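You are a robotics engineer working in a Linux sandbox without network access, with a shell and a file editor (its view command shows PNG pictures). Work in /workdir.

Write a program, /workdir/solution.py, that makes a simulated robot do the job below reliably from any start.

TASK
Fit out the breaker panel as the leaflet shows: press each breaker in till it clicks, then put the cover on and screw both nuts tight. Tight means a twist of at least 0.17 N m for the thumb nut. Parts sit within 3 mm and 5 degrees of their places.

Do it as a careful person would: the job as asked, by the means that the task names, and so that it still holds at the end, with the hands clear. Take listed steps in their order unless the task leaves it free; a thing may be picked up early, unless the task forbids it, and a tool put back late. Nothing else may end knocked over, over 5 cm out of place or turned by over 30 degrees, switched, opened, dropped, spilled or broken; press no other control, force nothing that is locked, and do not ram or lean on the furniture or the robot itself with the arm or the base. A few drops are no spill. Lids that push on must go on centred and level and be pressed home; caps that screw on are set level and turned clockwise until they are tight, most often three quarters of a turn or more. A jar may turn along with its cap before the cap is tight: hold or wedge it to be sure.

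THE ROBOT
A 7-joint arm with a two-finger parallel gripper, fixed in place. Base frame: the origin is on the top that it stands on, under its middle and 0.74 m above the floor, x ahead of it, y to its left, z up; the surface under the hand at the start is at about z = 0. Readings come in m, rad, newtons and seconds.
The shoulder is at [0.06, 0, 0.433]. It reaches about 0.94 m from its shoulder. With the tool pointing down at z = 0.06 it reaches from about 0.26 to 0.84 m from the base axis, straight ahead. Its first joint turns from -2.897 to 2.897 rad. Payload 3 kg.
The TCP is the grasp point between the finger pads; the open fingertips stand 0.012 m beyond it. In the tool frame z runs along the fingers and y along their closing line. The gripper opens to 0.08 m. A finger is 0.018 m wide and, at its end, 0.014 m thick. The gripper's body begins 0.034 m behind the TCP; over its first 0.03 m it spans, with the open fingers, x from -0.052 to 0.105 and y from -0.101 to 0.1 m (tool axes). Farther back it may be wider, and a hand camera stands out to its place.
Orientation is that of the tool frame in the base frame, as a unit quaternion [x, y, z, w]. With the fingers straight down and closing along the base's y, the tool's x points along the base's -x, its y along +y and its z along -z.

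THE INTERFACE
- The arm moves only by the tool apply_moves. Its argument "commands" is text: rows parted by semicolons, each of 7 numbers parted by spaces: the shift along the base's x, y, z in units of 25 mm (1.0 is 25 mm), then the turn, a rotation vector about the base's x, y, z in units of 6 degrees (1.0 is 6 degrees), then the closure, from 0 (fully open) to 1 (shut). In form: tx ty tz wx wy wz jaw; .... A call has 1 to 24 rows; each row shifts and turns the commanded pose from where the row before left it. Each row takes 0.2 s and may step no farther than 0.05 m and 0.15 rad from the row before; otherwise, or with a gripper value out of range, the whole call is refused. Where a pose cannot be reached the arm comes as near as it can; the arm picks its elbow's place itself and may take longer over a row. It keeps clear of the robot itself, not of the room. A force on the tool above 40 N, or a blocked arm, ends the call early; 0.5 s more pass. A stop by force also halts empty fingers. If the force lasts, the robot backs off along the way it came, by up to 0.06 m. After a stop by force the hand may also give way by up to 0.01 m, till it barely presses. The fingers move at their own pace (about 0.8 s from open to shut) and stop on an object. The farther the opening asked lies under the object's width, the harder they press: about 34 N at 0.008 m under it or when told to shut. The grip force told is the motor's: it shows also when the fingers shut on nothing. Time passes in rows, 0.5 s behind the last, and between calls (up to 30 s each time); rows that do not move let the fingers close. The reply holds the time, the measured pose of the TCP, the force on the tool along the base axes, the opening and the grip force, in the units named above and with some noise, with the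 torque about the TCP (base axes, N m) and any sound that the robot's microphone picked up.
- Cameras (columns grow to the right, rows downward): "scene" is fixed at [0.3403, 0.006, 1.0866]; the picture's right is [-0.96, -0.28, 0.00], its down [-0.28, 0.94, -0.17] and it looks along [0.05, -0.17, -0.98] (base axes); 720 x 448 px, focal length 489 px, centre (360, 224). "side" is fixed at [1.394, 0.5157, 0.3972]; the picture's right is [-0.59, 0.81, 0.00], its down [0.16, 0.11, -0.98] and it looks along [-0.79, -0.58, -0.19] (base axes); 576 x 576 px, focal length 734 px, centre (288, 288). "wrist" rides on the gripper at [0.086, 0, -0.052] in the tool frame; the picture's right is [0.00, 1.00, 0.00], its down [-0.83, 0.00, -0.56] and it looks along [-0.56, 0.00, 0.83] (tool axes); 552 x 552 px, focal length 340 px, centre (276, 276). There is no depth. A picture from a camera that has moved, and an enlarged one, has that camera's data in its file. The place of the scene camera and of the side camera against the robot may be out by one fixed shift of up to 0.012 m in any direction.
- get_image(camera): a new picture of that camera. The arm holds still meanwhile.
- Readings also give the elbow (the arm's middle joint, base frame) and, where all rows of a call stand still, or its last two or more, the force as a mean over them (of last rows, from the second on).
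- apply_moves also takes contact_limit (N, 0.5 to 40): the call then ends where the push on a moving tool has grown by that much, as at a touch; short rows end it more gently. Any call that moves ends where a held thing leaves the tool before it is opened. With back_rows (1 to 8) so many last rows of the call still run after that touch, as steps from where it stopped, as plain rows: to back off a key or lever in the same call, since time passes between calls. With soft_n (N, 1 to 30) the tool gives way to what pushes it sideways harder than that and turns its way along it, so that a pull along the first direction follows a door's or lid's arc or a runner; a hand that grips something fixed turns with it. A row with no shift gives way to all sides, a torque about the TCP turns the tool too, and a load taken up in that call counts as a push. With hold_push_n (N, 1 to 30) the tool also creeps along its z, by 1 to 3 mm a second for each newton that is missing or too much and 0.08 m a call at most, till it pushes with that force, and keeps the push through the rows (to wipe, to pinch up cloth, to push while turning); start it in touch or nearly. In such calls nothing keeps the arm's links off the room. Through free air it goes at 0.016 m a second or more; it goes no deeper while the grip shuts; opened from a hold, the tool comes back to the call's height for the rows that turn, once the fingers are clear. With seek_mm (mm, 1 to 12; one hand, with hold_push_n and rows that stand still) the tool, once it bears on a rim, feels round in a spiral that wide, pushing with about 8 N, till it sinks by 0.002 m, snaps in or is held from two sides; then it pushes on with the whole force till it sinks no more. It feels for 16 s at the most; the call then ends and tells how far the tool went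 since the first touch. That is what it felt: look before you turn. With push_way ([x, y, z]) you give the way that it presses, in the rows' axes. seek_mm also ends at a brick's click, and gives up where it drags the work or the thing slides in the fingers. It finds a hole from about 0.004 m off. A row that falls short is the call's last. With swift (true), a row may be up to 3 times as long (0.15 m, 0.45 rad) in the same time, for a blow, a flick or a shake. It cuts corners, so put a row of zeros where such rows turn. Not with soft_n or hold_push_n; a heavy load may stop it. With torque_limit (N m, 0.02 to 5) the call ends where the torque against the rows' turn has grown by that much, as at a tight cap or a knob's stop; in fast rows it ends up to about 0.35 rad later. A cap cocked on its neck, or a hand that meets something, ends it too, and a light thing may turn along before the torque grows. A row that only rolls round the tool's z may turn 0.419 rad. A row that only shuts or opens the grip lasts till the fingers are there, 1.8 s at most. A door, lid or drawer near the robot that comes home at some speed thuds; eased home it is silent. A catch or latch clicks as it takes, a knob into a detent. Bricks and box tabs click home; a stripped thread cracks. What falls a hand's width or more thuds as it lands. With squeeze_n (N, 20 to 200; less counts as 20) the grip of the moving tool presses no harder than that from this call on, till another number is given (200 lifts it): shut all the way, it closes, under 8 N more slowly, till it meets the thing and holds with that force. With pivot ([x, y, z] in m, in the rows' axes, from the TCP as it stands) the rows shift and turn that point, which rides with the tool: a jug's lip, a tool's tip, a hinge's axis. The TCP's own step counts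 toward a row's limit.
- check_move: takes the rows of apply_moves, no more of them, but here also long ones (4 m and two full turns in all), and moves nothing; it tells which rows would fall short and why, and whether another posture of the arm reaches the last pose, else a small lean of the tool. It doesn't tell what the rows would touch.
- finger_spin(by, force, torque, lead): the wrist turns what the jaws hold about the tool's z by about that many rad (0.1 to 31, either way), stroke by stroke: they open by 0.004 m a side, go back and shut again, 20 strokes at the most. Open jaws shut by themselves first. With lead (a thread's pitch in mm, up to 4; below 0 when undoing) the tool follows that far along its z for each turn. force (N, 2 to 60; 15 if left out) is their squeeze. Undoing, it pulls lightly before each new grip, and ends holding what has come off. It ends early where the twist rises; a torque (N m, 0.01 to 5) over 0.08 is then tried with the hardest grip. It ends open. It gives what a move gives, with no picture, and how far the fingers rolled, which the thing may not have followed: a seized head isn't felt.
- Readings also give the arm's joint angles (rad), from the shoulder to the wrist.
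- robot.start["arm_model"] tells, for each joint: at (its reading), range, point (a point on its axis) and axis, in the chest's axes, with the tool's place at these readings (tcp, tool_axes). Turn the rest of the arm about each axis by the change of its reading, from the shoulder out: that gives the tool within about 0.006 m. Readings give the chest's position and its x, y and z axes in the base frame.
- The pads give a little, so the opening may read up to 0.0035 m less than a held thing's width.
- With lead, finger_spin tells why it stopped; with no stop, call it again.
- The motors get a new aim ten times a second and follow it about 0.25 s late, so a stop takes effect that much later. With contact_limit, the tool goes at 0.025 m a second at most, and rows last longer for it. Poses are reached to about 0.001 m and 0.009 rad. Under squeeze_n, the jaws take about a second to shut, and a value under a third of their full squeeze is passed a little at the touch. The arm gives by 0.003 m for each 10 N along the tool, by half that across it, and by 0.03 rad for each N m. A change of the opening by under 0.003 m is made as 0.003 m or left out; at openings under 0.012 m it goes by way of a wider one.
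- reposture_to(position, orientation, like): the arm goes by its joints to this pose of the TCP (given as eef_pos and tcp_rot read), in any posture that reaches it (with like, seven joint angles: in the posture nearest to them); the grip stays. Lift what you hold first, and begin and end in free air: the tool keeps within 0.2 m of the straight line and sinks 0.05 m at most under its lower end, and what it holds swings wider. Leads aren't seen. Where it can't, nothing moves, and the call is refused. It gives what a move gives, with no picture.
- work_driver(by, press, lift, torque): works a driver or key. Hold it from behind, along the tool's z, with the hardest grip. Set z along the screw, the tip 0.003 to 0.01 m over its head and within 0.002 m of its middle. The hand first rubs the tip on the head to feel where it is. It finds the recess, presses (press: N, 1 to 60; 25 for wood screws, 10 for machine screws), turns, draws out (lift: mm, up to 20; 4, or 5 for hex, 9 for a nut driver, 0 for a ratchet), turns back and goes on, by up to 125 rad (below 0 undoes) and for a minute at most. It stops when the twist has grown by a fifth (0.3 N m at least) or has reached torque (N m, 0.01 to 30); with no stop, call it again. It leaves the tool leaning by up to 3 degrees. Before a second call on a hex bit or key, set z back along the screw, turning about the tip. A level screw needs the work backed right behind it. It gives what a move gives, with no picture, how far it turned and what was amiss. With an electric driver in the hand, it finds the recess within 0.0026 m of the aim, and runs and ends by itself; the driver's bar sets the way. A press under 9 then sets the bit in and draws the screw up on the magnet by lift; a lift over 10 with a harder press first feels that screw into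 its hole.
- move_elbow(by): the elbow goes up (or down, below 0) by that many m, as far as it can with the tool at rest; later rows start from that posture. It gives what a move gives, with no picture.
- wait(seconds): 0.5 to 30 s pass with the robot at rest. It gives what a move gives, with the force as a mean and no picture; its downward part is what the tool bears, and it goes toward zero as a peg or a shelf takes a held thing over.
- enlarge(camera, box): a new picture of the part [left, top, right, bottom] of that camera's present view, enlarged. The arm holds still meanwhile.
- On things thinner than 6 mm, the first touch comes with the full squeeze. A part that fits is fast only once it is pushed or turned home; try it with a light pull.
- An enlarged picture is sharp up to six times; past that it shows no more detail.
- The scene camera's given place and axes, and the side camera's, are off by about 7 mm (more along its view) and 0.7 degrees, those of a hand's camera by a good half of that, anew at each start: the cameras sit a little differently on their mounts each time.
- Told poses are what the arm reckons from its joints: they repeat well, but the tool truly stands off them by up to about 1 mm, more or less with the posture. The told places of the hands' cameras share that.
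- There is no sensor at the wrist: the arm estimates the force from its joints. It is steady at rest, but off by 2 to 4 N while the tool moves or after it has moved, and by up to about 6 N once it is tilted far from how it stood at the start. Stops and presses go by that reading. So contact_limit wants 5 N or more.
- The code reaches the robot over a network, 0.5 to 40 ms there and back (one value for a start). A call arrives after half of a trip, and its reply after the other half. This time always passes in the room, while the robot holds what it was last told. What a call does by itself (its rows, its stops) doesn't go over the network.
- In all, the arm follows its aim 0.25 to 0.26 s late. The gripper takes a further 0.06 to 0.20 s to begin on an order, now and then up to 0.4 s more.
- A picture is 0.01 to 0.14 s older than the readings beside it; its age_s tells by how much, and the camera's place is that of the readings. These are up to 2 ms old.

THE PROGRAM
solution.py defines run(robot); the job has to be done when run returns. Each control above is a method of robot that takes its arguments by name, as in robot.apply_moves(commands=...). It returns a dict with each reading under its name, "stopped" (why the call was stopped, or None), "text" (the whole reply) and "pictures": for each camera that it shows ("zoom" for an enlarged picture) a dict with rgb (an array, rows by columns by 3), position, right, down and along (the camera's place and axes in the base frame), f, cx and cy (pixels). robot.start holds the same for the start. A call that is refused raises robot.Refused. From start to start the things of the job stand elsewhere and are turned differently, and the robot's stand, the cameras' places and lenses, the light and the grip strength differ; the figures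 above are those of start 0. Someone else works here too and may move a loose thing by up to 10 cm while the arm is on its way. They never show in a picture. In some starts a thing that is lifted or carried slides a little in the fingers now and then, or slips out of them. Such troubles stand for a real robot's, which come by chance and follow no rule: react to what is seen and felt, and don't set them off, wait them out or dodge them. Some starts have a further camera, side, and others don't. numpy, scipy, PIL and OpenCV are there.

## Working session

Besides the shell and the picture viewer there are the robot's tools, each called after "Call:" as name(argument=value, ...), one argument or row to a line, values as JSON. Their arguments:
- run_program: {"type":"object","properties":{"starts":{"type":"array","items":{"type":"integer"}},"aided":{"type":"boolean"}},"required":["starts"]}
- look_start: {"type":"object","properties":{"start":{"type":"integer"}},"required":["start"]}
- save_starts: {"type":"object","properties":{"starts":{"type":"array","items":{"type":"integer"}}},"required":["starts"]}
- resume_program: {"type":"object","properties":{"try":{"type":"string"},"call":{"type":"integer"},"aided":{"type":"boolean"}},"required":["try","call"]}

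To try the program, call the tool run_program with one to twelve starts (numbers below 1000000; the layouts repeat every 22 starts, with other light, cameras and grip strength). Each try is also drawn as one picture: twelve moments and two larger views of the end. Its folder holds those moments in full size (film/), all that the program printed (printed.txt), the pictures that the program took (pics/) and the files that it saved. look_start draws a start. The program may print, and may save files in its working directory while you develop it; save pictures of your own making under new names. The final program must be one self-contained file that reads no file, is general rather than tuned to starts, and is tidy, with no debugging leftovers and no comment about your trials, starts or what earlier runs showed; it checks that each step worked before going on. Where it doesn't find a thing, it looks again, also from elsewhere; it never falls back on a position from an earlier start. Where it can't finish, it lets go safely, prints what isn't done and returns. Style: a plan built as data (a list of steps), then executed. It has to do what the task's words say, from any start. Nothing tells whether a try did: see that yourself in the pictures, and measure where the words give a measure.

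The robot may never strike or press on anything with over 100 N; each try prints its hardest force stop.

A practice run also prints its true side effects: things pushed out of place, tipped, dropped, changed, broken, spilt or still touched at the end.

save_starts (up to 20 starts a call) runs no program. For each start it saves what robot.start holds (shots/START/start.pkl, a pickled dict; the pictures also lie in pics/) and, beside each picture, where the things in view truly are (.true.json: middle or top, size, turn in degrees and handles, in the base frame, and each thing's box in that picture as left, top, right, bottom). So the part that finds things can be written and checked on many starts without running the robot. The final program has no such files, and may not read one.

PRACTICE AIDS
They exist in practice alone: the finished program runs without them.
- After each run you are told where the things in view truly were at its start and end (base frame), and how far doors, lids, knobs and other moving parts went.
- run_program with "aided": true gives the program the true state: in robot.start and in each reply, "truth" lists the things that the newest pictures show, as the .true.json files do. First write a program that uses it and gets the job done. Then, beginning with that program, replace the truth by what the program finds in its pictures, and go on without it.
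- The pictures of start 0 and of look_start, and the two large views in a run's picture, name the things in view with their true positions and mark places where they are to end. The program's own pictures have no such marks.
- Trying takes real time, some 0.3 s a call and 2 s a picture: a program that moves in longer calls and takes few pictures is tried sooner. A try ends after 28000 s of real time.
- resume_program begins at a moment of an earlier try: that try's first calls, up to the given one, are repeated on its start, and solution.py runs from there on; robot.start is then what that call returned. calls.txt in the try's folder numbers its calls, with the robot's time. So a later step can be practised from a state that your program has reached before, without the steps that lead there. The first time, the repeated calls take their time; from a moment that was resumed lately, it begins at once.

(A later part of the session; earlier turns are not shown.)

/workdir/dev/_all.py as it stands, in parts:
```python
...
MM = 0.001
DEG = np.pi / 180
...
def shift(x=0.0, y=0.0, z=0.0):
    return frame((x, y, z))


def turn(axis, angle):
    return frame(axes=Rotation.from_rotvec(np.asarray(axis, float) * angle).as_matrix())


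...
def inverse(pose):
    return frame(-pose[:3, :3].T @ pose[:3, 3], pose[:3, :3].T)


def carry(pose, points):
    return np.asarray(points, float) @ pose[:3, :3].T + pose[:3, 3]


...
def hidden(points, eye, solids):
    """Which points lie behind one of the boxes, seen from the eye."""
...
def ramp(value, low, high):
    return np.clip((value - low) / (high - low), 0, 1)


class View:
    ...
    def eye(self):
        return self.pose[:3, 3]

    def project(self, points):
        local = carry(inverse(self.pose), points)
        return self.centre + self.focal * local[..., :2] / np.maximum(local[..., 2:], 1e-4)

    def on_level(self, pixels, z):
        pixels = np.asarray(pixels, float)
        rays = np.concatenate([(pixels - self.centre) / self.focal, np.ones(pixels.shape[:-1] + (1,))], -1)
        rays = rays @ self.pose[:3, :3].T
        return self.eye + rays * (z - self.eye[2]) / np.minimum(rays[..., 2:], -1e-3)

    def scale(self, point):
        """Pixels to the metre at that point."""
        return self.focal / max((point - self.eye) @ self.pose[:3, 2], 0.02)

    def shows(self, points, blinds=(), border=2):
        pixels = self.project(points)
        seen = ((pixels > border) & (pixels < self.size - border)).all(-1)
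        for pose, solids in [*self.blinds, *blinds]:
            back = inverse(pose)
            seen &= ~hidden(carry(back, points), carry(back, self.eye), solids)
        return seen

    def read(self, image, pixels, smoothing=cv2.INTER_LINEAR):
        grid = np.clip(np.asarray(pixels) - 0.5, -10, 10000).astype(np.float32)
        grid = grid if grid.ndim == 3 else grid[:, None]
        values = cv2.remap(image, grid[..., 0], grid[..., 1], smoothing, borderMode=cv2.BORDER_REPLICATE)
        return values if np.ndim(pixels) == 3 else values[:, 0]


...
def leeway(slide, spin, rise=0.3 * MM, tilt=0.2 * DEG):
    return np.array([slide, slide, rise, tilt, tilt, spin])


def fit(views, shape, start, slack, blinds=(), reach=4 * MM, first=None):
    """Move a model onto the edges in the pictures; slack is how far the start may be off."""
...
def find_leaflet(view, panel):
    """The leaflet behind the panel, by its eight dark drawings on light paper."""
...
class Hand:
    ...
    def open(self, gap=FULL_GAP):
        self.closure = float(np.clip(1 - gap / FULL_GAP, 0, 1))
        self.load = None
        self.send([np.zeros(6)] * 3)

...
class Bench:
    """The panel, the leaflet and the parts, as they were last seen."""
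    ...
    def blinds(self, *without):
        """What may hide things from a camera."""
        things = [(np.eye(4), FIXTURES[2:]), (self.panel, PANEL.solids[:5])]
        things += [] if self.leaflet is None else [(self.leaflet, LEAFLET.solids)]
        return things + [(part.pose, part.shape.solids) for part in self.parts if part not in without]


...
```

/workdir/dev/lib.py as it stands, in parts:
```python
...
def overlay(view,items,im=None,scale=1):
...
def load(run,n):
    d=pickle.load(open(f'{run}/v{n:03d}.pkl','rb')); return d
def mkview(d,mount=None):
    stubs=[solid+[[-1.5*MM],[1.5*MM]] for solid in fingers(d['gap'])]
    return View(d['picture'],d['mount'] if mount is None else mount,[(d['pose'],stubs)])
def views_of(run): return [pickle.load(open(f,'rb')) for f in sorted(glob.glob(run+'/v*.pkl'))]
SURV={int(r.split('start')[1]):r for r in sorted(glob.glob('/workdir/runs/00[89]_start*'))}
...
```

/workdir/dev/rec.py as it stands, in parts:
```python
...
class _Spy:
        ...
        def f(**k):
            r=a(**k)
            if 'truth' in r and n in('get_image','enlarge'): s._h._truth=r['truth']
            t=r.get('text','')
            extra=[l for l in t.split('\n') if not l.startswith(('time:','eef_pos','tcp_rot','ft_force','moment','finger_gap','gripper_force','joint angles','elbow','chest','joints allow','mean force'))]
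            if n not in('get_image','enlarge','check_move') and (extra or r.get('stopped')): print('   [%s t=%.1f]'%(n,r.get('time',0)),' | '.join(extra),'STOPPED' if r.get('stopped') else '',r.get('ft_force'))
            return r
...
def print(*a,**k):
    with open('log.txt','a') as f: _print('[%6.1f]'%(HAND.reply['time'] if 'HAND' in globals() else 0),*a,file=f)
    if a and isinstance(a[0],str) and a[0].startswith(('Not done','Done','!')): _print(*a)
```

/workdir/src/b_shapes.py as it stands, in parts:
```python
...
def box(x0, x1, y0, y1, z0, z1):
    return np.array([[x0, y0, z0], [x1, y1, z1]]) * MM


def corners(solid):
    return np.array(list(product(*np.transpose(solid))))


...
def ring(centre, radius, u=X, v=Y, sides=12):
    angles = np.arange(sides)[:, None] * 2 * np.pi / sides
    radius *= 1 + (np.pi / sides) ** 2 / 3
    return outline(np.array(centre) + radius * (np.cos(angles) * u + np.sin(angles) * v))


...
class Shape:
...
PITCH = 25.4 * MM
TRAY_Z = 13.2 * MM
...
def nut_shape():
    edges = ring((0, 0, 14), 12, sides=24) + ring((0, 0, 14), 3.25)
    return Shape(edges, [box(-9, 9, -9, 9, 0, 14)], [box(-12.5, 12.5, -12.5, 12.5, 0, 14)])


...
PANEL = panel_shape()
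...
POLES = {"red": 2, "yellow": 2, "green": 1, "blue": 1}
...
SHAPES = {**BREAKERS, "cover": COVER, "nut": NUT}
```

View /workdir/v/m.png

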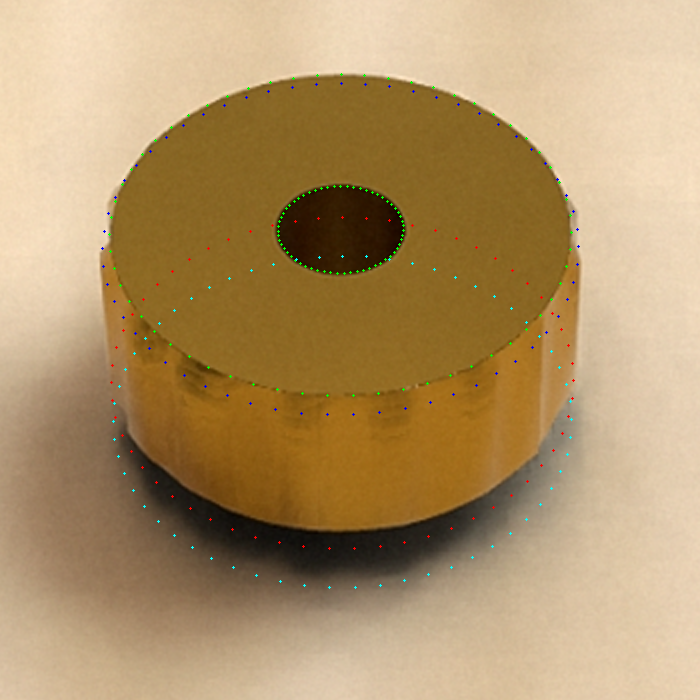

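```bash
cd /workdir; python3 - <<'E'
p='/workdir/src/b_shapes.py'; s=open(p).read()
s=s.replace('''    edges = ring((0, 0, 14), 12, sides=24) + ring((0, 0, 14), 3.25)
    return Shape(edges, [box(-9, 9, -9, 9, 0, 14)], [box(-12.5, 12.5, -12.5, 12.5, 0, 14)])''',
'''    edges = ring((0, 0, 14), 12, sides=24) + ring((0, 0, 14), 3.3) + ring((0, 0, 4), 12, sides=24)
    solids = [box(-x, x, -y, y, 4, 14) for x, y in ((11.7, 3.2), (10.5, 6), (8.6, 8.6), (6, 10.5), (3.2, 11.7))]
    return Shape(edges, solids, [box(-12.5, 12.5, -12.5, 12.5, 0, 14)])''')
open(p,'w').write(s)
E
cat > src/i_parts.py <<'E'
# ---------------------------------------------------------------- finding and following the loose parts

@cache
def skin(kind):
    """Points on a part's surface, their normals scaled by area, and which of them are coloured."""
    if kind == "nut":
        ways = np.array([(np.cos(angle), np.sin(angle), 0) for angle in np.arange(16) * np.pi / 8])
        points = np.concatenate([ways * 6.5 + 14 * Z, ways * 10 + 14 * Z, ways * 12.1 + 11.5 * Z, ways * 12.1 + 6.5 * Z])
        normals = np.concatenate([np.tile(Z * 11, (16, 1)), np.tile(Z * 15, (16, 1)), ways * 24, ways * 24])
        return points * MM, normals * MM ** 2, np.ones(len(points), bool)
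    points, normals, coloured = [], [], []
    for solid, step, colour in zip(SHAPES[kind].solids, (11 * MM, 6 * MM), (False, True)):
        counts = np.maximum(np.round((solid[1] - solid[0]) / step), 1)
        cell = (solid[1] - solid[0]) / counts
        for axis, side in product(range(3), (0, 1)):
            ticks = [[solid[side, k]] if k == axis else solid[0, k] + (np.arange(counts[k]) + 0.5) * cell[k] for k in range(3)]
            for point in product(*ticks):
                points.append(point)
                normals.append(np.eye(3)[axis] * (2 * side - 1) * cell.prod() / cell[axis])
                coloured.append(colour)
    return np.array(points), np.array(normals), np.array(coloured)


@cache
def rests(kind):
    """The poses in which a part lies still on the table, with its middle over the origin; upright comes first."""
    turns = [np.eye(4)] + [turn(axis, angle * DEG) for axis in (Y, X) for angle in (90, -90) if kind in POLES]
    shape = SHAPES[kind]
    points = np.concatenate([corners(solid) for solid in shape.hull])
    return [shift(*-carry(each, shape.middle)[:2], -carry(each, points)[:, 2].min()) @ each for each in turns]


def colour_maps(view, cast):
    """How much each pixel looks like each kind of part, and like a breaker's grey body."""
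    _, warm, green = (view.tint - cast).transpose(2, 0, 1)
    gold = ramp(green, 0.17, 0.37) * ramp(warm, 0.5, 0.8)
    return {"red": ramp(-green, 0.3, 0.5), "green": ramp(green, 0.25, 0.45) * ramp(-warm, -0.5, -0.3),
            "blue": ramp(-warm, 0.25, 0.45), "yellow": gold, "nut": gold,
            "body": ramp(-warm, -0.24, -0.1) * ramp(warm, -0.6, -0.4) * ramp(-np.abs(green), -0.4, -0.25)}


def colour_cast(views, panel):
    """The tint that the camera gives to the panel's grey walls and tray."""
    points = carry(panel, [(x, y, z) for x in np.linspace(-0.09, 0.09, 9) for y, z in
                           ((-0.02, TRAY_Z), (0, TRAY_Z), (-0.0781, 0.04), (-0.0749, 0.04), (0.0749, 0.04), (0.0781, 0.04))])
    tints = [view.read(view.tint, view.project(points))[view.shows(points, [(panel, PANEL.solids)])] for view in views]
    return np.median(np.concatenate(tints), 0) * [0, 1, 1]


def exposure(view, kind, poses, blinds):
    """For each pose: the pixels of the part's skin points, the areas that they show, and those with nothing in the way."""
    points, normals, _ = skin(kind)
    spots = np.einsum("nij,kj->nki", poses[:, :3, :3], points) + poses[:, None, :3, 3]
    eyes = np.einsum("nji,nj->ni", poses[:, :3, :3], view.eye - poses[:, :3, 3])[:, None] + 0 * points
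    sight = eyes - points
    free = np.maximum((sight * normals).sum(2), 0) * view.focal ** 2 / np.linalg.norm(sight, axis=2) ** 3
    facing = free > 0
    free[facing] *= ~hidden(np.broadcast_to(points, eyes.shape)[facing], eyes[facing], SHAPES[kind].solids[:3])
    shown = free.copy()
    shown[free > 0] *= view.shows(spots[free > 0], blinds)
    return view.project(spots), shown, free


def likeness(view, maps, kind, poses, blinds):
    """For each pose: how well the picture's colours suit the part, its share in sight, and its coloured area."""
    pixels, shown, free = exposure(view, kind, poses, blinds)
    coloured = skin(kind)[2]
    shares = [(view.read(maps[name], pixels) * shown)[:, which].sum(1) / (shown[:, which].sum(1) + 1e-9)
              for name, which in ((kind, coloured), ("body", ~coloured)) if which.any()]
    return np.min(shares, 0), shown.sum(1) / free.sum(1), shown[:, coloured].sum(1)


def right_way_round(views, kind, pose, blinds):
    """A breaker's pose or its half turn, whichever suits its rivets, screws and toggle windows; and how clearly."""
    half, poles = SHAPES[kind].solids[0][1, 0] / MM, (np.arange(POLES[kind]) - (POLES[kind] - 1) / 2) * PITCH / MM
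    marks = [((x, y, 44), (1, 1, 0)) for x in (-half, half) for y in (27, -12)]
    marks += [((x + aside, -30 + along, 52.5), (0.25, 0, 0)) for x in poles for aside, along in product((-1.8, 1.8), repeat=2)]
    marks += [((x + aside, 9.5, 65), (-0.3, 0, 0)) for x in poles for aside in (-2, 2)]
    points, weights = np.array([mark[0] for mark in marks]) * MM, np.array([mark[1] for mark in marks])
    other, evidence = pose @ turn(Z, np.pi), 0.0
    for view in views:
        here, there = carry(pose, points), carry(other, points)
        seen = np.logical_and(*(view.shows(spots, [(pose, SHAPES[kind].solids), *blinds]) for spots in (here, there)))
        evidence += ((view.read(view.tint, view.project(here)) - view.read(view.tint, view.project(there))) * weights)[seen].sum()
    return (pose if evidence >= 0 else other), abs(evidence)


def explain(view, maps, kind, blob, level, blinds):
    """The part of this kind, resting on that level, that best explains a blob of its colour, with its merit."""
    centre, area = blob
    shape, coloured = SHAPES[kind], skin(kind)[2]
    yaws = np.arange(0, 360, 10 if kind in POLES else 360) * DEG
    poses = np.array([shift(z=level) @ turn(Z, yaw) @ rest for rest in [*rests(kind)[:2], *rests(kind)[3:4]] for yaw in yaws])
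    anchors = poses[:, :3, :3] @ skin(kind)[0][coloured].mean(0) + poses[:, :3, 3]
    poses[:, :3, 3] += view.on_level(np.tile(centre, (len(poses), 1)), anchors[:, 2:]) - anchors
    for _ in range(2):
        pixels, shown, free = exposure(view, kind, poses, blinds)
        weights = (shown + 1e-3 * free + 1e-9)[:, coloured, None]
        middles = (pixels[:, coloured] * weights).sum(1) / weights.sum(1)
        poses[:, :3, 3] += view.on_level(centre + 0 * middles, anchors[:, 2:]) - view.on_level(middles, anchors[:, 2:])
    suits, _, expected = likeness(view, maps, kind, poses, blinds)
    score = suits * np.sqrt(np.minimum(expected / area, area / (expected + 1e-9)))
    best = 0.0, None
    for k in np.argsort(-score)[:6]:
        if score[k] < max(0.5, score.max() - 0.2) or best[0] > 0.8:
            break
        found = fit([view], shape, poses[k], leeway(0.01, 0.25 if kind in POLES else 1e-3, 1 * MM), blinds, 5 * MM)
        pose = right_way_round([view], kind, found.pose, blinds)[0] if kind in POLES else found.pose
        found = fit([view], shape, pose, leeway(0.01, 0.25 if kind in POLES else 1e-3, 1 * MM), blinds, 2 * MM)
        (suit,), (share,), (size,) = likeness(view, maps, kind, found.pose[None], blinds)
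        merit = found.support * suit * np.sqrt(min(size / area, area / (size + 1e-9))) * ramp(share, 0.1, 0.4)
        best = max(best, (merit, found.pose), key=lambda entry: entry[0])
    return best


def blobs(view, colour):
    """Middles and areas of the patches of a colour that are about as big as a breaker's cap or a nut."""
    mask = cv2.morphologyEx((colour > 0.5).astype(np.uint8), cv2.MORPH_CLOSE, np.ones((3, 3), np.uint8))
    _, _, stats, centres = cv2.connectedComponentsWithStats(mask)
    found = [(centre + 0.5, area) for centre, area in zip(centres[1:], stats[1:, cv2.CC_STAT_AREA]) if area > 30]
    return [(centre, area) for centre, area in found
            if 100 < area / (MM * view.scale(view.on_level(centre, 0.02))) ** 2 < 5000]


E
cat > dev/t_det.py <<'E'
exec(open('/workdir/dev/lib.py').read())
import sys
C=pickle.load(open('dev/cal.pkl','rb'))
for s in map(int,sys.argv[1:]):
    D=[d for d in views_of(SURV[s]) if d['bench']]; m,pan=C[s]
    V=[mkview(d,m) for d in D]; cast=colour_cast(V,pan)
    T={(t['name'],tuple(t['centre'])):t for d in D for t in d['truth']}.values()
    L=max((find_leaflet(v,pan) for v in V[4:6]),key=lambda f:f.support*min(f.points,400))
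    print('start',s,'cast',cast,'leaflet %.2f %d'%(L.support,L.points),carry(L.pose,(0,.15,-.0)).round(3),[t['centre'] for t in T if 'leaflet' in t['name']])
    b=Bench(pan); b.leaflet=L.pose
    for i,v in enumerate(V):
        maps=colour_maps(v,cast); t0=time.time(); out=[]; items=[]
        for kind in ('red','green','blue','yellow','nut'):
            for blob in blobs(v,maps[kind]):
                p=v.on_level(blob[0],0.03); pp=carry(inverse(pan),p)
                if not v.shows(p[None],b.blinds()[2:])[0] or abs(pp[0])>.5 or abs(pp[1])>.5: continue
                merit,pose=explain(v,maps,kind,blob,0.0007,b.blinds())
                if pose is None: continue
                c=carry(pose,SHAPES[kind].middle)
                e=min([np.linalg.norm(c-t['centre']) for t in T if t['name'].startswith(kind+' ') and 'breaker' in t['name'] or (kind=='nut' and t['name']=='thumb nut')])
                out.append('%s%s %.2f/%.0f'%('!' if e>.006 else '',kind[0],merit,e*1000)); items.append((SHAPES[kind],pose))
        print('  ',i,'%.1fs'%(time.time()-t0),', '.join(out))
        cv2.imwrite(f'v/d{s}_{i}.png',overlay(v,items))
E
python3 dev/t_det.py 0 1 13 15
```

```text
start 0 cast [ 0.     0.076 -0.012] leaflet 0.91 406 [ 0.383 -0.543  0.132] [[0.382, -0.565, 0.133]]
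   0 0.8s g 0.57/1, b 0.02/2
   1 1.0s g 0.72/1, b 0.53/1, n 0.76/1
   2 1.5s r 0.57/1, b 0.73/1, y 0.62/1, n 0.74/2, n 0.78/1
   3 0.8s r 0.47/2, b 0.77/1, !n 0.37/467
   4 0.9s g 0.62/1, b 0.65/1, n 0.64/1
   5 1.7s g 0.46/1, g 0.65/1, b 0.53/1, b 0.55/2, y 0.41/3, n 0.90/1, n 0.75/2
   6 1.6s r 0.56/1, g 0.51/1, b 0.66/2, y 0.58/1, n 0.68/1, n 0.93/2, !n 0.14/139
   7 1.1s r 0.62/1, b 0.67/2, y 0.70/2, n 0.67/2
   8 1.3s b 0.12/3, !n 0.16/734, !n 0.17/657
start 1 cast [ 0.    -0.064 -0.029] leaflet 0.86 388 [0.778 0.004 0.135] [[0.791, -0.013, 0.133]]
   0 0.5s g 0.48/2, n 0.64/2
   1 1.6s r 0.32/2, g 0.49/3, !b 0.13/14, y 0.52/2, n 0.55/1
   2 1.3s g 0.55/1, g 0.85/2, b 0.43/2, y 0.51/3, !y 0.17/365, n 0.54/2
   3 2.3s !g 0.31/38, g 0.58/3, !b 0.15/44, !y 0.19/93, n 0.41/2, n 0.42/2, !n 0.32/303, !n 0.38/545, !n 0.35/615
   4 1.9s g 0.49/2, g 0.26/3, y 0.42/2, !y 0.14/362, n 0.55/2, n 0.52/2, !n 0.35/544
   5 2.2s r 0.46/2, g 0.71/2, b 0.42/2, y 0.54/2, !n 0.22/43, n 0.52/2, n 0.66/2
   6 1.7s r 0.61/2, b 0.64/2, b 0.62/3, y 0.45/3, n 0.68/2, n 0.58/3
   7 1.0s b 0.59/2, n 0.54/1, n 0.46/2, !n 0.28/296, !n 0.21/548
   8 1.1s !n 0.19/629, !n 0.18/552
start 13 cast [0.    0.134 0.02 ] leaflet 0.79 396 [ 0.321 -0.544  0.134] [[0.32, -0.564, 0.133]]
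   0 1.1s b 0.29/3, !y 0.16/369, n 0.53/2, n 0.68/3, !n 0.35/396
   1 1.6s r 0.53/3, g 0.53/3, b 0.55/2, !y 0.18/370, n 0.71/2
   2 1.5s r 0.48/3, g 0.52/3, b 0.67/3, b 0.38/3, y 0.70/3, n 0.81/3
   3 1.1s y 0.54/2, n 0.52/2, n 0.86/2, !n 0.38/214
   4 1.0s b 0.70/3, b 0.46/3, n 0.63/3, n 0.73/3
   5 1.5s r 0.67/3, g 0.71/3, g 0.67/3, b 0.59/3, b 0.73/3, n 0.58/3
   6 1.0s r 0.54/3, g 0.69/3, g 0.83/3, y 0.58/2, n 0.76/2
   7 0.8s g 0.41/2, y 0.75/2, n 0.85/2, !n 0.15/134
   8 1.2s !n 0.15/468, !n 0.21/393, n 0.61/2, n 0.61/3
start 15 cast [ 0.     0.029 -0.034] leaflet 0.67 450 [ 0.371 -0.541  0.132] [[0.37, -0.564, 0.133]]
   0 0.8s b 0.55/2, n 0.54/1
   1 1.1s g 0.62/1, g 0.49/1, b 0.55/1, n 0.39/1
   2 2.3s r 0.44/1, !g 0.10/33, g 0.64/1, b 0.37/1, b 0.44/2, !y 0.13/267, y 0.53/1, n 0.52/1, n 0.66/1
   3 1.3s g 0.29/2, b 0.43/2, b 0.45/2, !y 0.13/216, n 0.65/1, n 0.70/1, !n 0.23/146
   4 1.7s g 0.34/2, g 0.56/1, b 0.73/1, !y 0.13/441, !n 0.33/226, n 0.51/2, !n 0.24/325
   5 2.5s r 0.79/2, g 0.83/2, g 0.48/2, b 0.44/2, y 0.54/1, !y 0.15/220, n 0.58/2, n 0.54/2
   6 1.5s r 0.43/1, g 0.32/2, g 0.49/2, b 0.49/2, y 0.73/1, !n 0.13/234, n 0.65/2, n 0.52/2
   7 0.9s b 0.55/2, !y 0.25/439, y 0.38/1, n 0.63/2, n 0.62/1
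   8 1.5s b 0.35/2, !n 0.14/400, !n 0.16/332, n 0.44/2, n 0.49/1
```

```bash
cd /workdir; cat > dev/t_det.py <<'E'
exec(open('/workdir/dev/lib.py').read())
import sys
C=pickle.load(open('dev/cal.pkl','rb')); rows=[]
for s in map(int,sys.argv[1:]):
    D=[d for d in views_of(SURV[s]) if d['bench']]; m,pan=C[s]
    V=[mkview(d,m) for d in D]; cast=colour_cast(V,pan)
    T={(t['name'],tuple(t['centre'])):t for d in D for t in d['truth']}.values()
    L=max((find_leaflet(v,pan) for v in V[4:6]),key=lambda f:f.support*min(f.points,400))
    b=Bench(pan); b.leaflet=L.pose; E=[]
    for i,v in enumerate(V):
        maps=colour_maps(v,cast); items=[]
        for kind in ('red','green','blue','yellow','nut'):
            for blob in blobs(v,maps[kind]):
                p=v.on_level(blob[0],0.03); pp=carry(inverse(pan),p)
                if not v.shows(p[None],b.blinds()[2:])[0] or abs(pp[0])>.5 or abs(pp[1])>.5: continue
                merit,pose=explain(v,maps,kind,blob,0.0007,b.blinds())
                if pose is None: continue
                c=carry(pose,SHAPES[kind].middle)
                e=min([c-t['centre'] for t in T if t['name'].startswith(kind+' ') and 'breaker' in t['name'] or (kind=='nut' and t['name']=='thumb nut')],key=np.linalg.norm)
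                ok=np.linalg.norm(e)<.006
                if ok: E.append(e)
                f=fit([v],SHAPES[kind],pose,leeway(.001,.01),b.blinds(),1*MM)
                pix,shown,free=exposure(v,kind,pose[None],b.blinds()); col=skin(kind)[2]
                sh=[(v.read(maps[n],pix)*shown)[:,w].sum()/(shown[:,w].sum()+1e-9) for n,w in((kind,col),('body',~col))]
                rows.append((s,i,kind,ok,merit,f.support,*sh,shown.sum()/free.sum(),blob[1]/shown[:,col].sum(),v.scale(c)/1000,*pp[:2]))
                items.append((SHAPES[kind],pose))
        cv2.imwrite(f'v/d{s}_{i}.png',overlay(v,items))
    print('start',s,'leaflet %.2f'%L.support,'err',(np.mean(E,0)*1000).round(1),(np.std(E,0)*1000).round(1))
pickle.dump(rows,open('dev/rows.pkl','wb'))
for nut in (0,1):
  for ok in (1,0):
    R=np.array([r[4:11] for r in rows if r[3]==ok and (r[2]=='nut')==nut]); print('nut' if nut else 'brk',ok,len(R),'merit,support,colour,body,share,area,scale'); print(np.percentile(R,[0,5,25,50,75,95,100],axis=0).round(2))
E
python3 dev/t_det.py 0 1 3 4 5 8 9 11 13 14 15
```

```text
start 0 leaflet 0.91 err [-0.5 -0.7  0.6] [0.8 0.7 0.3]
start 1 leaflet 0.86 err [1.7 0.9 0.5] [0.5 0.7 0.4]
start 3 leaflet 0.93 err [-0.7  0.2  0.5] [0.6 0.4 0.3]
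start 4 leaflet 0.90 err [-1.9 -1.2  0.5] [1.5 1.  0.3]
start 5 leaflet 0.91 err [-1.1  2.1  0.5] [0.6 0.7 0.3]
start 8 leaflet 0.76 err [ 1.4 -1.5  0.6] [0.5 0.6 0.2]
start 9 leaflet 0.89 err [ 2.3 -1.9  0.5] [1.3 0.9 0.3]
start 11 leaflet 0.77 err [1.2 0.4 0.6] [0.4 0.4 0.2]
start 13 leaflet 0.79 err [-0.1 -2.6  0.6] [0.5 0.4 0.3]
start 14 leaflet 0.94 err [-0.7 -0.9  0.4] [0.7 0.7 0.3]
start 15 leaflet 0.67 err [-0.2 -1.3  0.6] [0.4 0.4 0.2]
brk 1 274 merit,support,colour,body,share,area,scale
[[0.02 0.32 0.64 0.1  0.12 0.9  0.72]
 [0.28 0.59 0.78 0.67 0.36 1.01 0.8 ]
 [0.45 0.66 0.87 0.81 0.78 1.17 0.92]
 [0.54 0.77 0.93 0.91 1.   1.37 0.99]
 [0.65 0.91 0.97 0.96 1.   1.77 1.06]
 [0.78 0.97 1.   0.99 1.   2.34 1.52]
 [0.88 1.   1.   1.   1.   3.08 1.85]]
brk 0 36 merit,support,colour,body,share,area,scale
[[0.09 0.2  0.45 0.52 0.2  0.68 0.75]
 [0.11 0.23 0.49 0.52 0.3  0.89 0.8 ]
 [0.15 0.28 0.58 0.6  0.56 1.07 0.93]
 [0.18 0.35 0.69 0.74 0.75 1.34 1.07]
 [0.24 0.5  0.78 0.88 0.9  1.75 1.21]
 [0.39 0.71 1.   1.   1.   2.8  1.6 ]
 [0.5  0.88 1.   1.   1.   3.58 1.73]]
nut 1 118 merit,support,colour,body,share,area,scale
[[0.1  0.62 0.81 0.   0.17 0.89 0.69]
 [0.49 0.68 0.83 0.   0.6  1.   0.75]
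 [0.57 0.8  0.92 0.   1.   1.21 0.91]
 [0.66 0.88 0.95 0.   1.   1.44 0.97]
 [0.74 0.94 0.96 0.   1.   1.79 1.06]
 [0.86 0.98 0.98 0.   1.   2.49 1.5 ]
 [0.93 1.   1.   0.   1.   3.61 1.68]]
nut 0 64 merit,support,colour,body,share,area,scale
[[0.1  0.18 0.64 0.   0.34 1.54 0.63]
 [0.14 0.27 0.73 0.   0.38 2.   0.65]
 [0.18 0.36 0.89 0.   0.99 2.59 0.73]
 [0.25 0.51 0.94 0.   1.   2.99 0.89]
 [0.35 0.65 0.97 0.   1.   3.27 0.96]
 [0.42 0.75 1.   0.   1.   3.87 0.99]
 [0.53 1.   1.   0.   1.   4.7  1.32]]
```

```bash
cd /workdir; python3 - <<'E'
p='/workdir/src/i_parts.py'; s=open(p).read()
s=s.replace('''    sight = eyes - points
    free = np.maximum((sight * normals).sum(2), 0) * view.focal ** 2 / np.linalg.norm(sight, axis=2) ** 3
''','''    depths = np.maximum((spots - view.eye) @ view.pose[:3, 2], 0.01)
    free = np.maximum(((eyes - points) * normals).sum(2), 0) * view.focal ** 2 / depths ** 3
''')
open(p,'w').write(s)
E
python3 dev/t_det.py 0 1 3 4 5 8 9 11 13 14 15 | grep -v start; python3 - <<'E'
import pickle,numpy as np
R=pickle.load(open('/workdir/dev/rows.pkl','rb'))
for r in R:
    if (not r[3] and r[4]>0.33) or (r[3] and r[4]<0.35 and r[8]>0.4): print(r[:4],np.round(r[4:],2))
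E
```

```text
brk 1 286 merit,support,colour,body,share,area,scale
[[0.04 0.34 0.68 0.1  0.12 0.69 0.72]
 [0.39 0.6  0.78 0.65 0.36 0.82 0.81]
 [0.54 0.66 0.87 0.81 0.79 0.92 0.93]
 [0.62 0.78 0.94 0.91 1.   0.99 1.  ]
 [0.73 0.91 0.98 0.96 1.   1.05 1.07]
 [0.86 0.97 1.   0.99 1.   1.15 1.53]
 [0.96 1.   1.   1.   1.   1.73 1.85]]
brk 0 63 merit,support,colour,body,share,area,scale
[[0.01 0.14 0.47 0.49 0.12 0.65 0.75]
 [0.03 0.19 0.51 0.54 0.16 0.78 0.76]
 [0.11 0.25 0.62 0.61 0.35 0.89 0.86]
 [0.17 0.39 0.71 0.71 0.55 1.04 1.03]
 [0.23 0.49 0.77 0.81 0.83 1.4  1.12]
 [0.47 0.61 1.   0.99 1.   2.16 1.44]
 [0.52 0.88 1.   1.   1.   3.47 1.79]]
nut 1 118 merit,support,colour,body,share,area,scale
[[0.13 0.62 0.81 0.   0.16 0.82 0.69]
 [0.58 0.68 0.83 0.   0.6  0.85 0.75]
 [0.68 0.79 0.92 0.   1.   0.93 0.91]
 [0.8  0.88 0.95 0.   1.   0.97 0.97]
 [0.87 0.94 0.96 0.   1.   1.03 1.06]
 [0.92 0.98 0.98 0.   1.   1.18 1.5 ]
 [0.95 1.   1.   0.   1.   1.42 1.68]]
nut 0 143 merit,support,colour,body,share,area,scale
[[0.09 0.17 0.56 0.   0.3  0.93 0.63]
 [0.15 0.27 0.67 0.   0.49 1.23 0.69]
 [0.23 0.39 0.87 0.   1.   1.63 0.76]
 [0.3  0.51 0.94 0.   1.   2.17 0.92]
 [0.37 0.61 0.98 0.   1.   2.57 0.97]
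 [0.51 0.72 1.   0.   1.   3.32 1.17]
 [0.76 1.   1.   0.   1.   3.54 1.51]]
(0, 0, 'nut', np.False_) [ 0.42  0.72  0.93  0.    1.    2.59  1.07  0.2  -0.08]
(0, 2, 'green', np.True_) [ 0.21  0.34  0.81  0.65  0.91  0.95  1.44 -0.13  0.11]
(0, 3, 'nut', np.False_) [ 0.41  0.69  0.94  0.    1.    2.48  0.9   0.2  -0.08]
(0, 4, 'nut', np.False_) [ 0.45  0.72  1.    0.    1.    2.54  0.78  0.2  -0.07]
(0, 4, 'nut', np.False_) [ 0.4   0.56  0.95  0.    1.    1.74  0.73  0.38 -0.08]
(0, 7, 'yellow', np.False_) [ 0.35  0.6   0.65  0.8   0.51  0.81  1.09  0.2  -0.09]
(0, 7, 'nut', np.False_) [ 0.35  0.6   0.98  0.    1.    2.95  0.99  0.2  -0.09]
(1, 3, 'green', np.False_) [ 0.48  0.48  1.    0.96  0.48  1.05  1.58 -0.07  0.1 ]
(1, 3, 'nut', np.False_) [ 0.35  0.6   0.91  0.    1.    2.58  0.88  0.12 -0.15]
(1, 3, 'nut', np.False_) [ 0.44  0.58  0.96  0.    1.    1.49  0.67  0.37 -0.09]
(1, 3, 'nut', np.False_) [ 0.46  0.56  0.99  0.    1.    1.47  0.63  0.44 -0.09]
(1, 4, 'nut', np.False_) [ 0.58  0.69  1.    0.    0.48  1.42  0.7   0.37 -0.08]
(1, 5, 'green', np.True_) [ 0.2   0.37  0.72  0.66  0.74  1.26  1.03 -0.02 -0.14]
(1, 7, 'nut', np.False_) [ 0.34  0.43  1.    0.    1.    1.56  0.7   0.45 -0.11]
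(3, 0, 'nut', np.False_) [ 0.34  0.5   0.99  0.    1.    1.91  1.49  0.05 -0.17]
(3, 0, 'nut', np.False_) [ 0.37  0.62  0.91  0.    1.    2.5   1.    0.22 -0.09]
(3, 0, 'nut', np.False_) [ 0.5   0.77  0.96  0.    0.33  1.32  0.84  0.36 -0.09]
(3, 3, 'nut', np.False_) [ 0.38  0.63  0.94  0.    1.    2.42  0.88  0.22 -0.08]
(3, 4, 'nut', np.False_) [ 0.4   0.64  1.    0.    1.    2.48  0.77  0.22 -0.08]
(3, 4, 'nut', np.False_) [ 0.4   0.57  0.87  0.    1.    1.59  0.73  0.38 -0.08]
(3, 6, 'blue', np.False_) [ 0.5   0.88  0.71  0.99  1.    0.65  0.92 -0.16 -0.18]
(3, 7, 'nut', np.False_) [ 0.34  0.61  0.94  0.    1.    2.83  0.98  0.22 -0.09]
(4, 1, 'green', np.False_) [ 0.52  0.72  1.    0.76  0.86  1.11  0.92 -0.29 -0.18]
(4, 1, 'blue', np.False_) [ 0.5   0.61  0.87  0.88  1.    0.85  0.75 -0.32  0.14]
(4, 3, 'nut', np.False_) [ 0.39  0.62  0.9   0.    1.    2.25  0.77  0.22 -0.18]
(4, 3, 'nut', np.False_) [ 0.51  0.64  0.77  0.    1.    1.02  0.68  0.36 -0.09]
(4, 4, 'nut', np.False_) [ 0.43  0.69  0.98  0.    1.    2.31  0.72  0.22 -0.18]
(4, 7, 'nut', np.False_) [ 0.36  0.64  0.94  0.    1.    2.75  0.81  0.22 -0.19]
(5, 3, 'nut', np.False_) [ 0.37  0.65  0.93  0.    1.    2.45  0.86  0.16 -0.15]
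(5, 3, 'nut', np.False_) [ 0.47  0.58  1.    0.    1.    1.64  0.7   0.37 -0.09]
(5, 4, 'nut', np.False_) [ 0.68  0.81  1.    0.    0.6   1.42  0.7   0.38 -0.08]
(5, 5, 'nut', np.False_) [ 0.76  0.75  0.98  0.    0.42  1.37  0.7   0.16 -0.13]
(5, 8, 'nut', np.False_) [ 0.33  0.45  0.92  0.    0.92  1.39  0.98  0.47 -0.09]
(8, 3, 'nut', np.False_) [ 0.39  0.65  0.92  0.    1.    2.33  0.82  0.19 -0.15]
(8, 3, 'nut', np.False_) [ 0.45  0.58  0.94  0.    1.    1.58  0.69  0.37 -0.09]
(8, 3, 'nut', np.False_) [ 0.56  0.7   0.98  0.    1.    1.54  0.65  0.44 -0.09]
(8, 4, 'nut', np.False_) [ 0.37  0.57  0.98  0.    1.    2.36  0.74  0.19 -0.15]
(8, 4, 'nut', np.False_) [ 0.61  1.    1.    0.    0.31  1.35  0.7   0.37 -0.08]
(8, 6, 'nut', np.False_) [ 0.37  0.64  0.99  0.    0.49  2.98  0.7   0.18 -0.15]
(8, 8, 'nut', np.False_) [ 0.33  0.39  0.93  0.    0.86  1.39  0.97  0.47 -0.09]
(9, 3, 'nut', np.False_) [ 0.36  0.56  0.95  0.    1.    2.44  0.9   0.14 -0.12]
(9, 3, 'nut', np.False_) [ 0.5   0.66  0.96  0.    1.    1.62  0.69  0.37 -0.09]
(9, 3, 'nut', np.False_) [ 0.34  0.5   0.93  0.    0.54  1.63  0.67  0.44 -0.02]
(9, 3, 'nut', np.False_) [ 0.47  0.61  0.98  0.    1.    1.58  0.64  0.44 -0.09]
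(9, 4, 'nut', np.False_) [ 0.4   0.66  0.95  0.    0.86  2.43  0.77  0.14 -0.12]
(9, 7, 'nut', np.False_) [ 0.34  0.58  0.99  0.    1.    3.14  0.91  0.14 -0.13]
(11, 0, 'nut', np.False_) [ 0.47  0.51  0.89  0.    0.83  1.13  1.04  0.21 -0.1 ]
(11, 3, 'nut', np.False_) [ 0.42  0.72  0.88  0.    1.    2.31  0.8   0.21 -0.11]
(11, 4, 'nut', np.False_) [ 0.36  0.57  0.96  0.    1.    2.44  0.74  0.22 -0.11]
(11, 4, 'nut', np.False_) [ 0.55  0.7   0.88  0.    1.    1.21  0.71  0.38 -0.08]
(11, 7, 'nut', np.False_) [ 0.39  0.63  1.    0.    0.65  2.49  0.96  0.22 -0.11]
(11, 8, 'nut', np.False_) [ 0.35  0.63  1.    0.    1.    3.32  0.96  0.23 -0.11]
(13, 0, 'nut', np.False_) [ 0.37  0.64  0.94  0.    1.    2.62  1.01  0.21 -0.1 ]
(13, 0, 'nut', np.False_) [ 0.54  0.67  0.95  0.    0.87  1.51  0.81  0.37 -0.1 ]
(13, 3, 'nut', np.False_) [ 0.42  0.68  0.98  0.    1.    2.51  0.87  0.21 -0.1 ]
(13, 3, 'nut', np.False_) [ 0.35  0.57  0.73  0.    0.69  1.21  0.76  0.44 -0.02]
(13, 4, 'nut', np.False_) [ 0.42  0.67  1.    0.    1.    2.53  0.76  0.21 -0.09]
(13, 5, 'nut', np.False_) [ 0.47  0.9   0.96  0.    0.3   1.55  0.69  0.19 -0.08]
(13, 7, 'nut', np.False_) [ 0.37  0.63  0.98  0.    1.    3.01  0.97  0.21 -0.11]
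(14, 0, 'blue', np.False_) [ 0.37  0.68  1.    1.    0.84  3.47  1.79 -0.13 -0.05]
(14, 0, 'nut', np.False_) [ 0.36  0.58  0.89  0.    1.    2.45  1.03  0.21 -0.1 ]
(14, 1, 'blue', np.True_) [ 0.34  0.98  0.83  0.38  0.61  0.82  1.25 -0.16 -0.07]
(14, 4, 'nut', np.False_) [ 0.37  0.61  0.95  0.    1.    2.46  0.76  0.21 -0.09]
(14, 6, 'yellow', np.True_) [ 0.21  0.41  0.68  0.92  0.94  1.73  0.81  0.1  -0.16]
(14, 7, 'nut', np.False_) [ 0.48  0.71  0.97  0.    0.35  1.51  0.98  0.21 -0.12]
(15, 4, 'nut', np.False_) [ 0.43  0.68  0.8   0.    0.36  0.93  0.84 -0.21 -0.13]
(15, 4, 'nut', np.False_) [ 0.39  0.51  0.97  0.    1.    1.55  0.7   0.38 -0.09]
```

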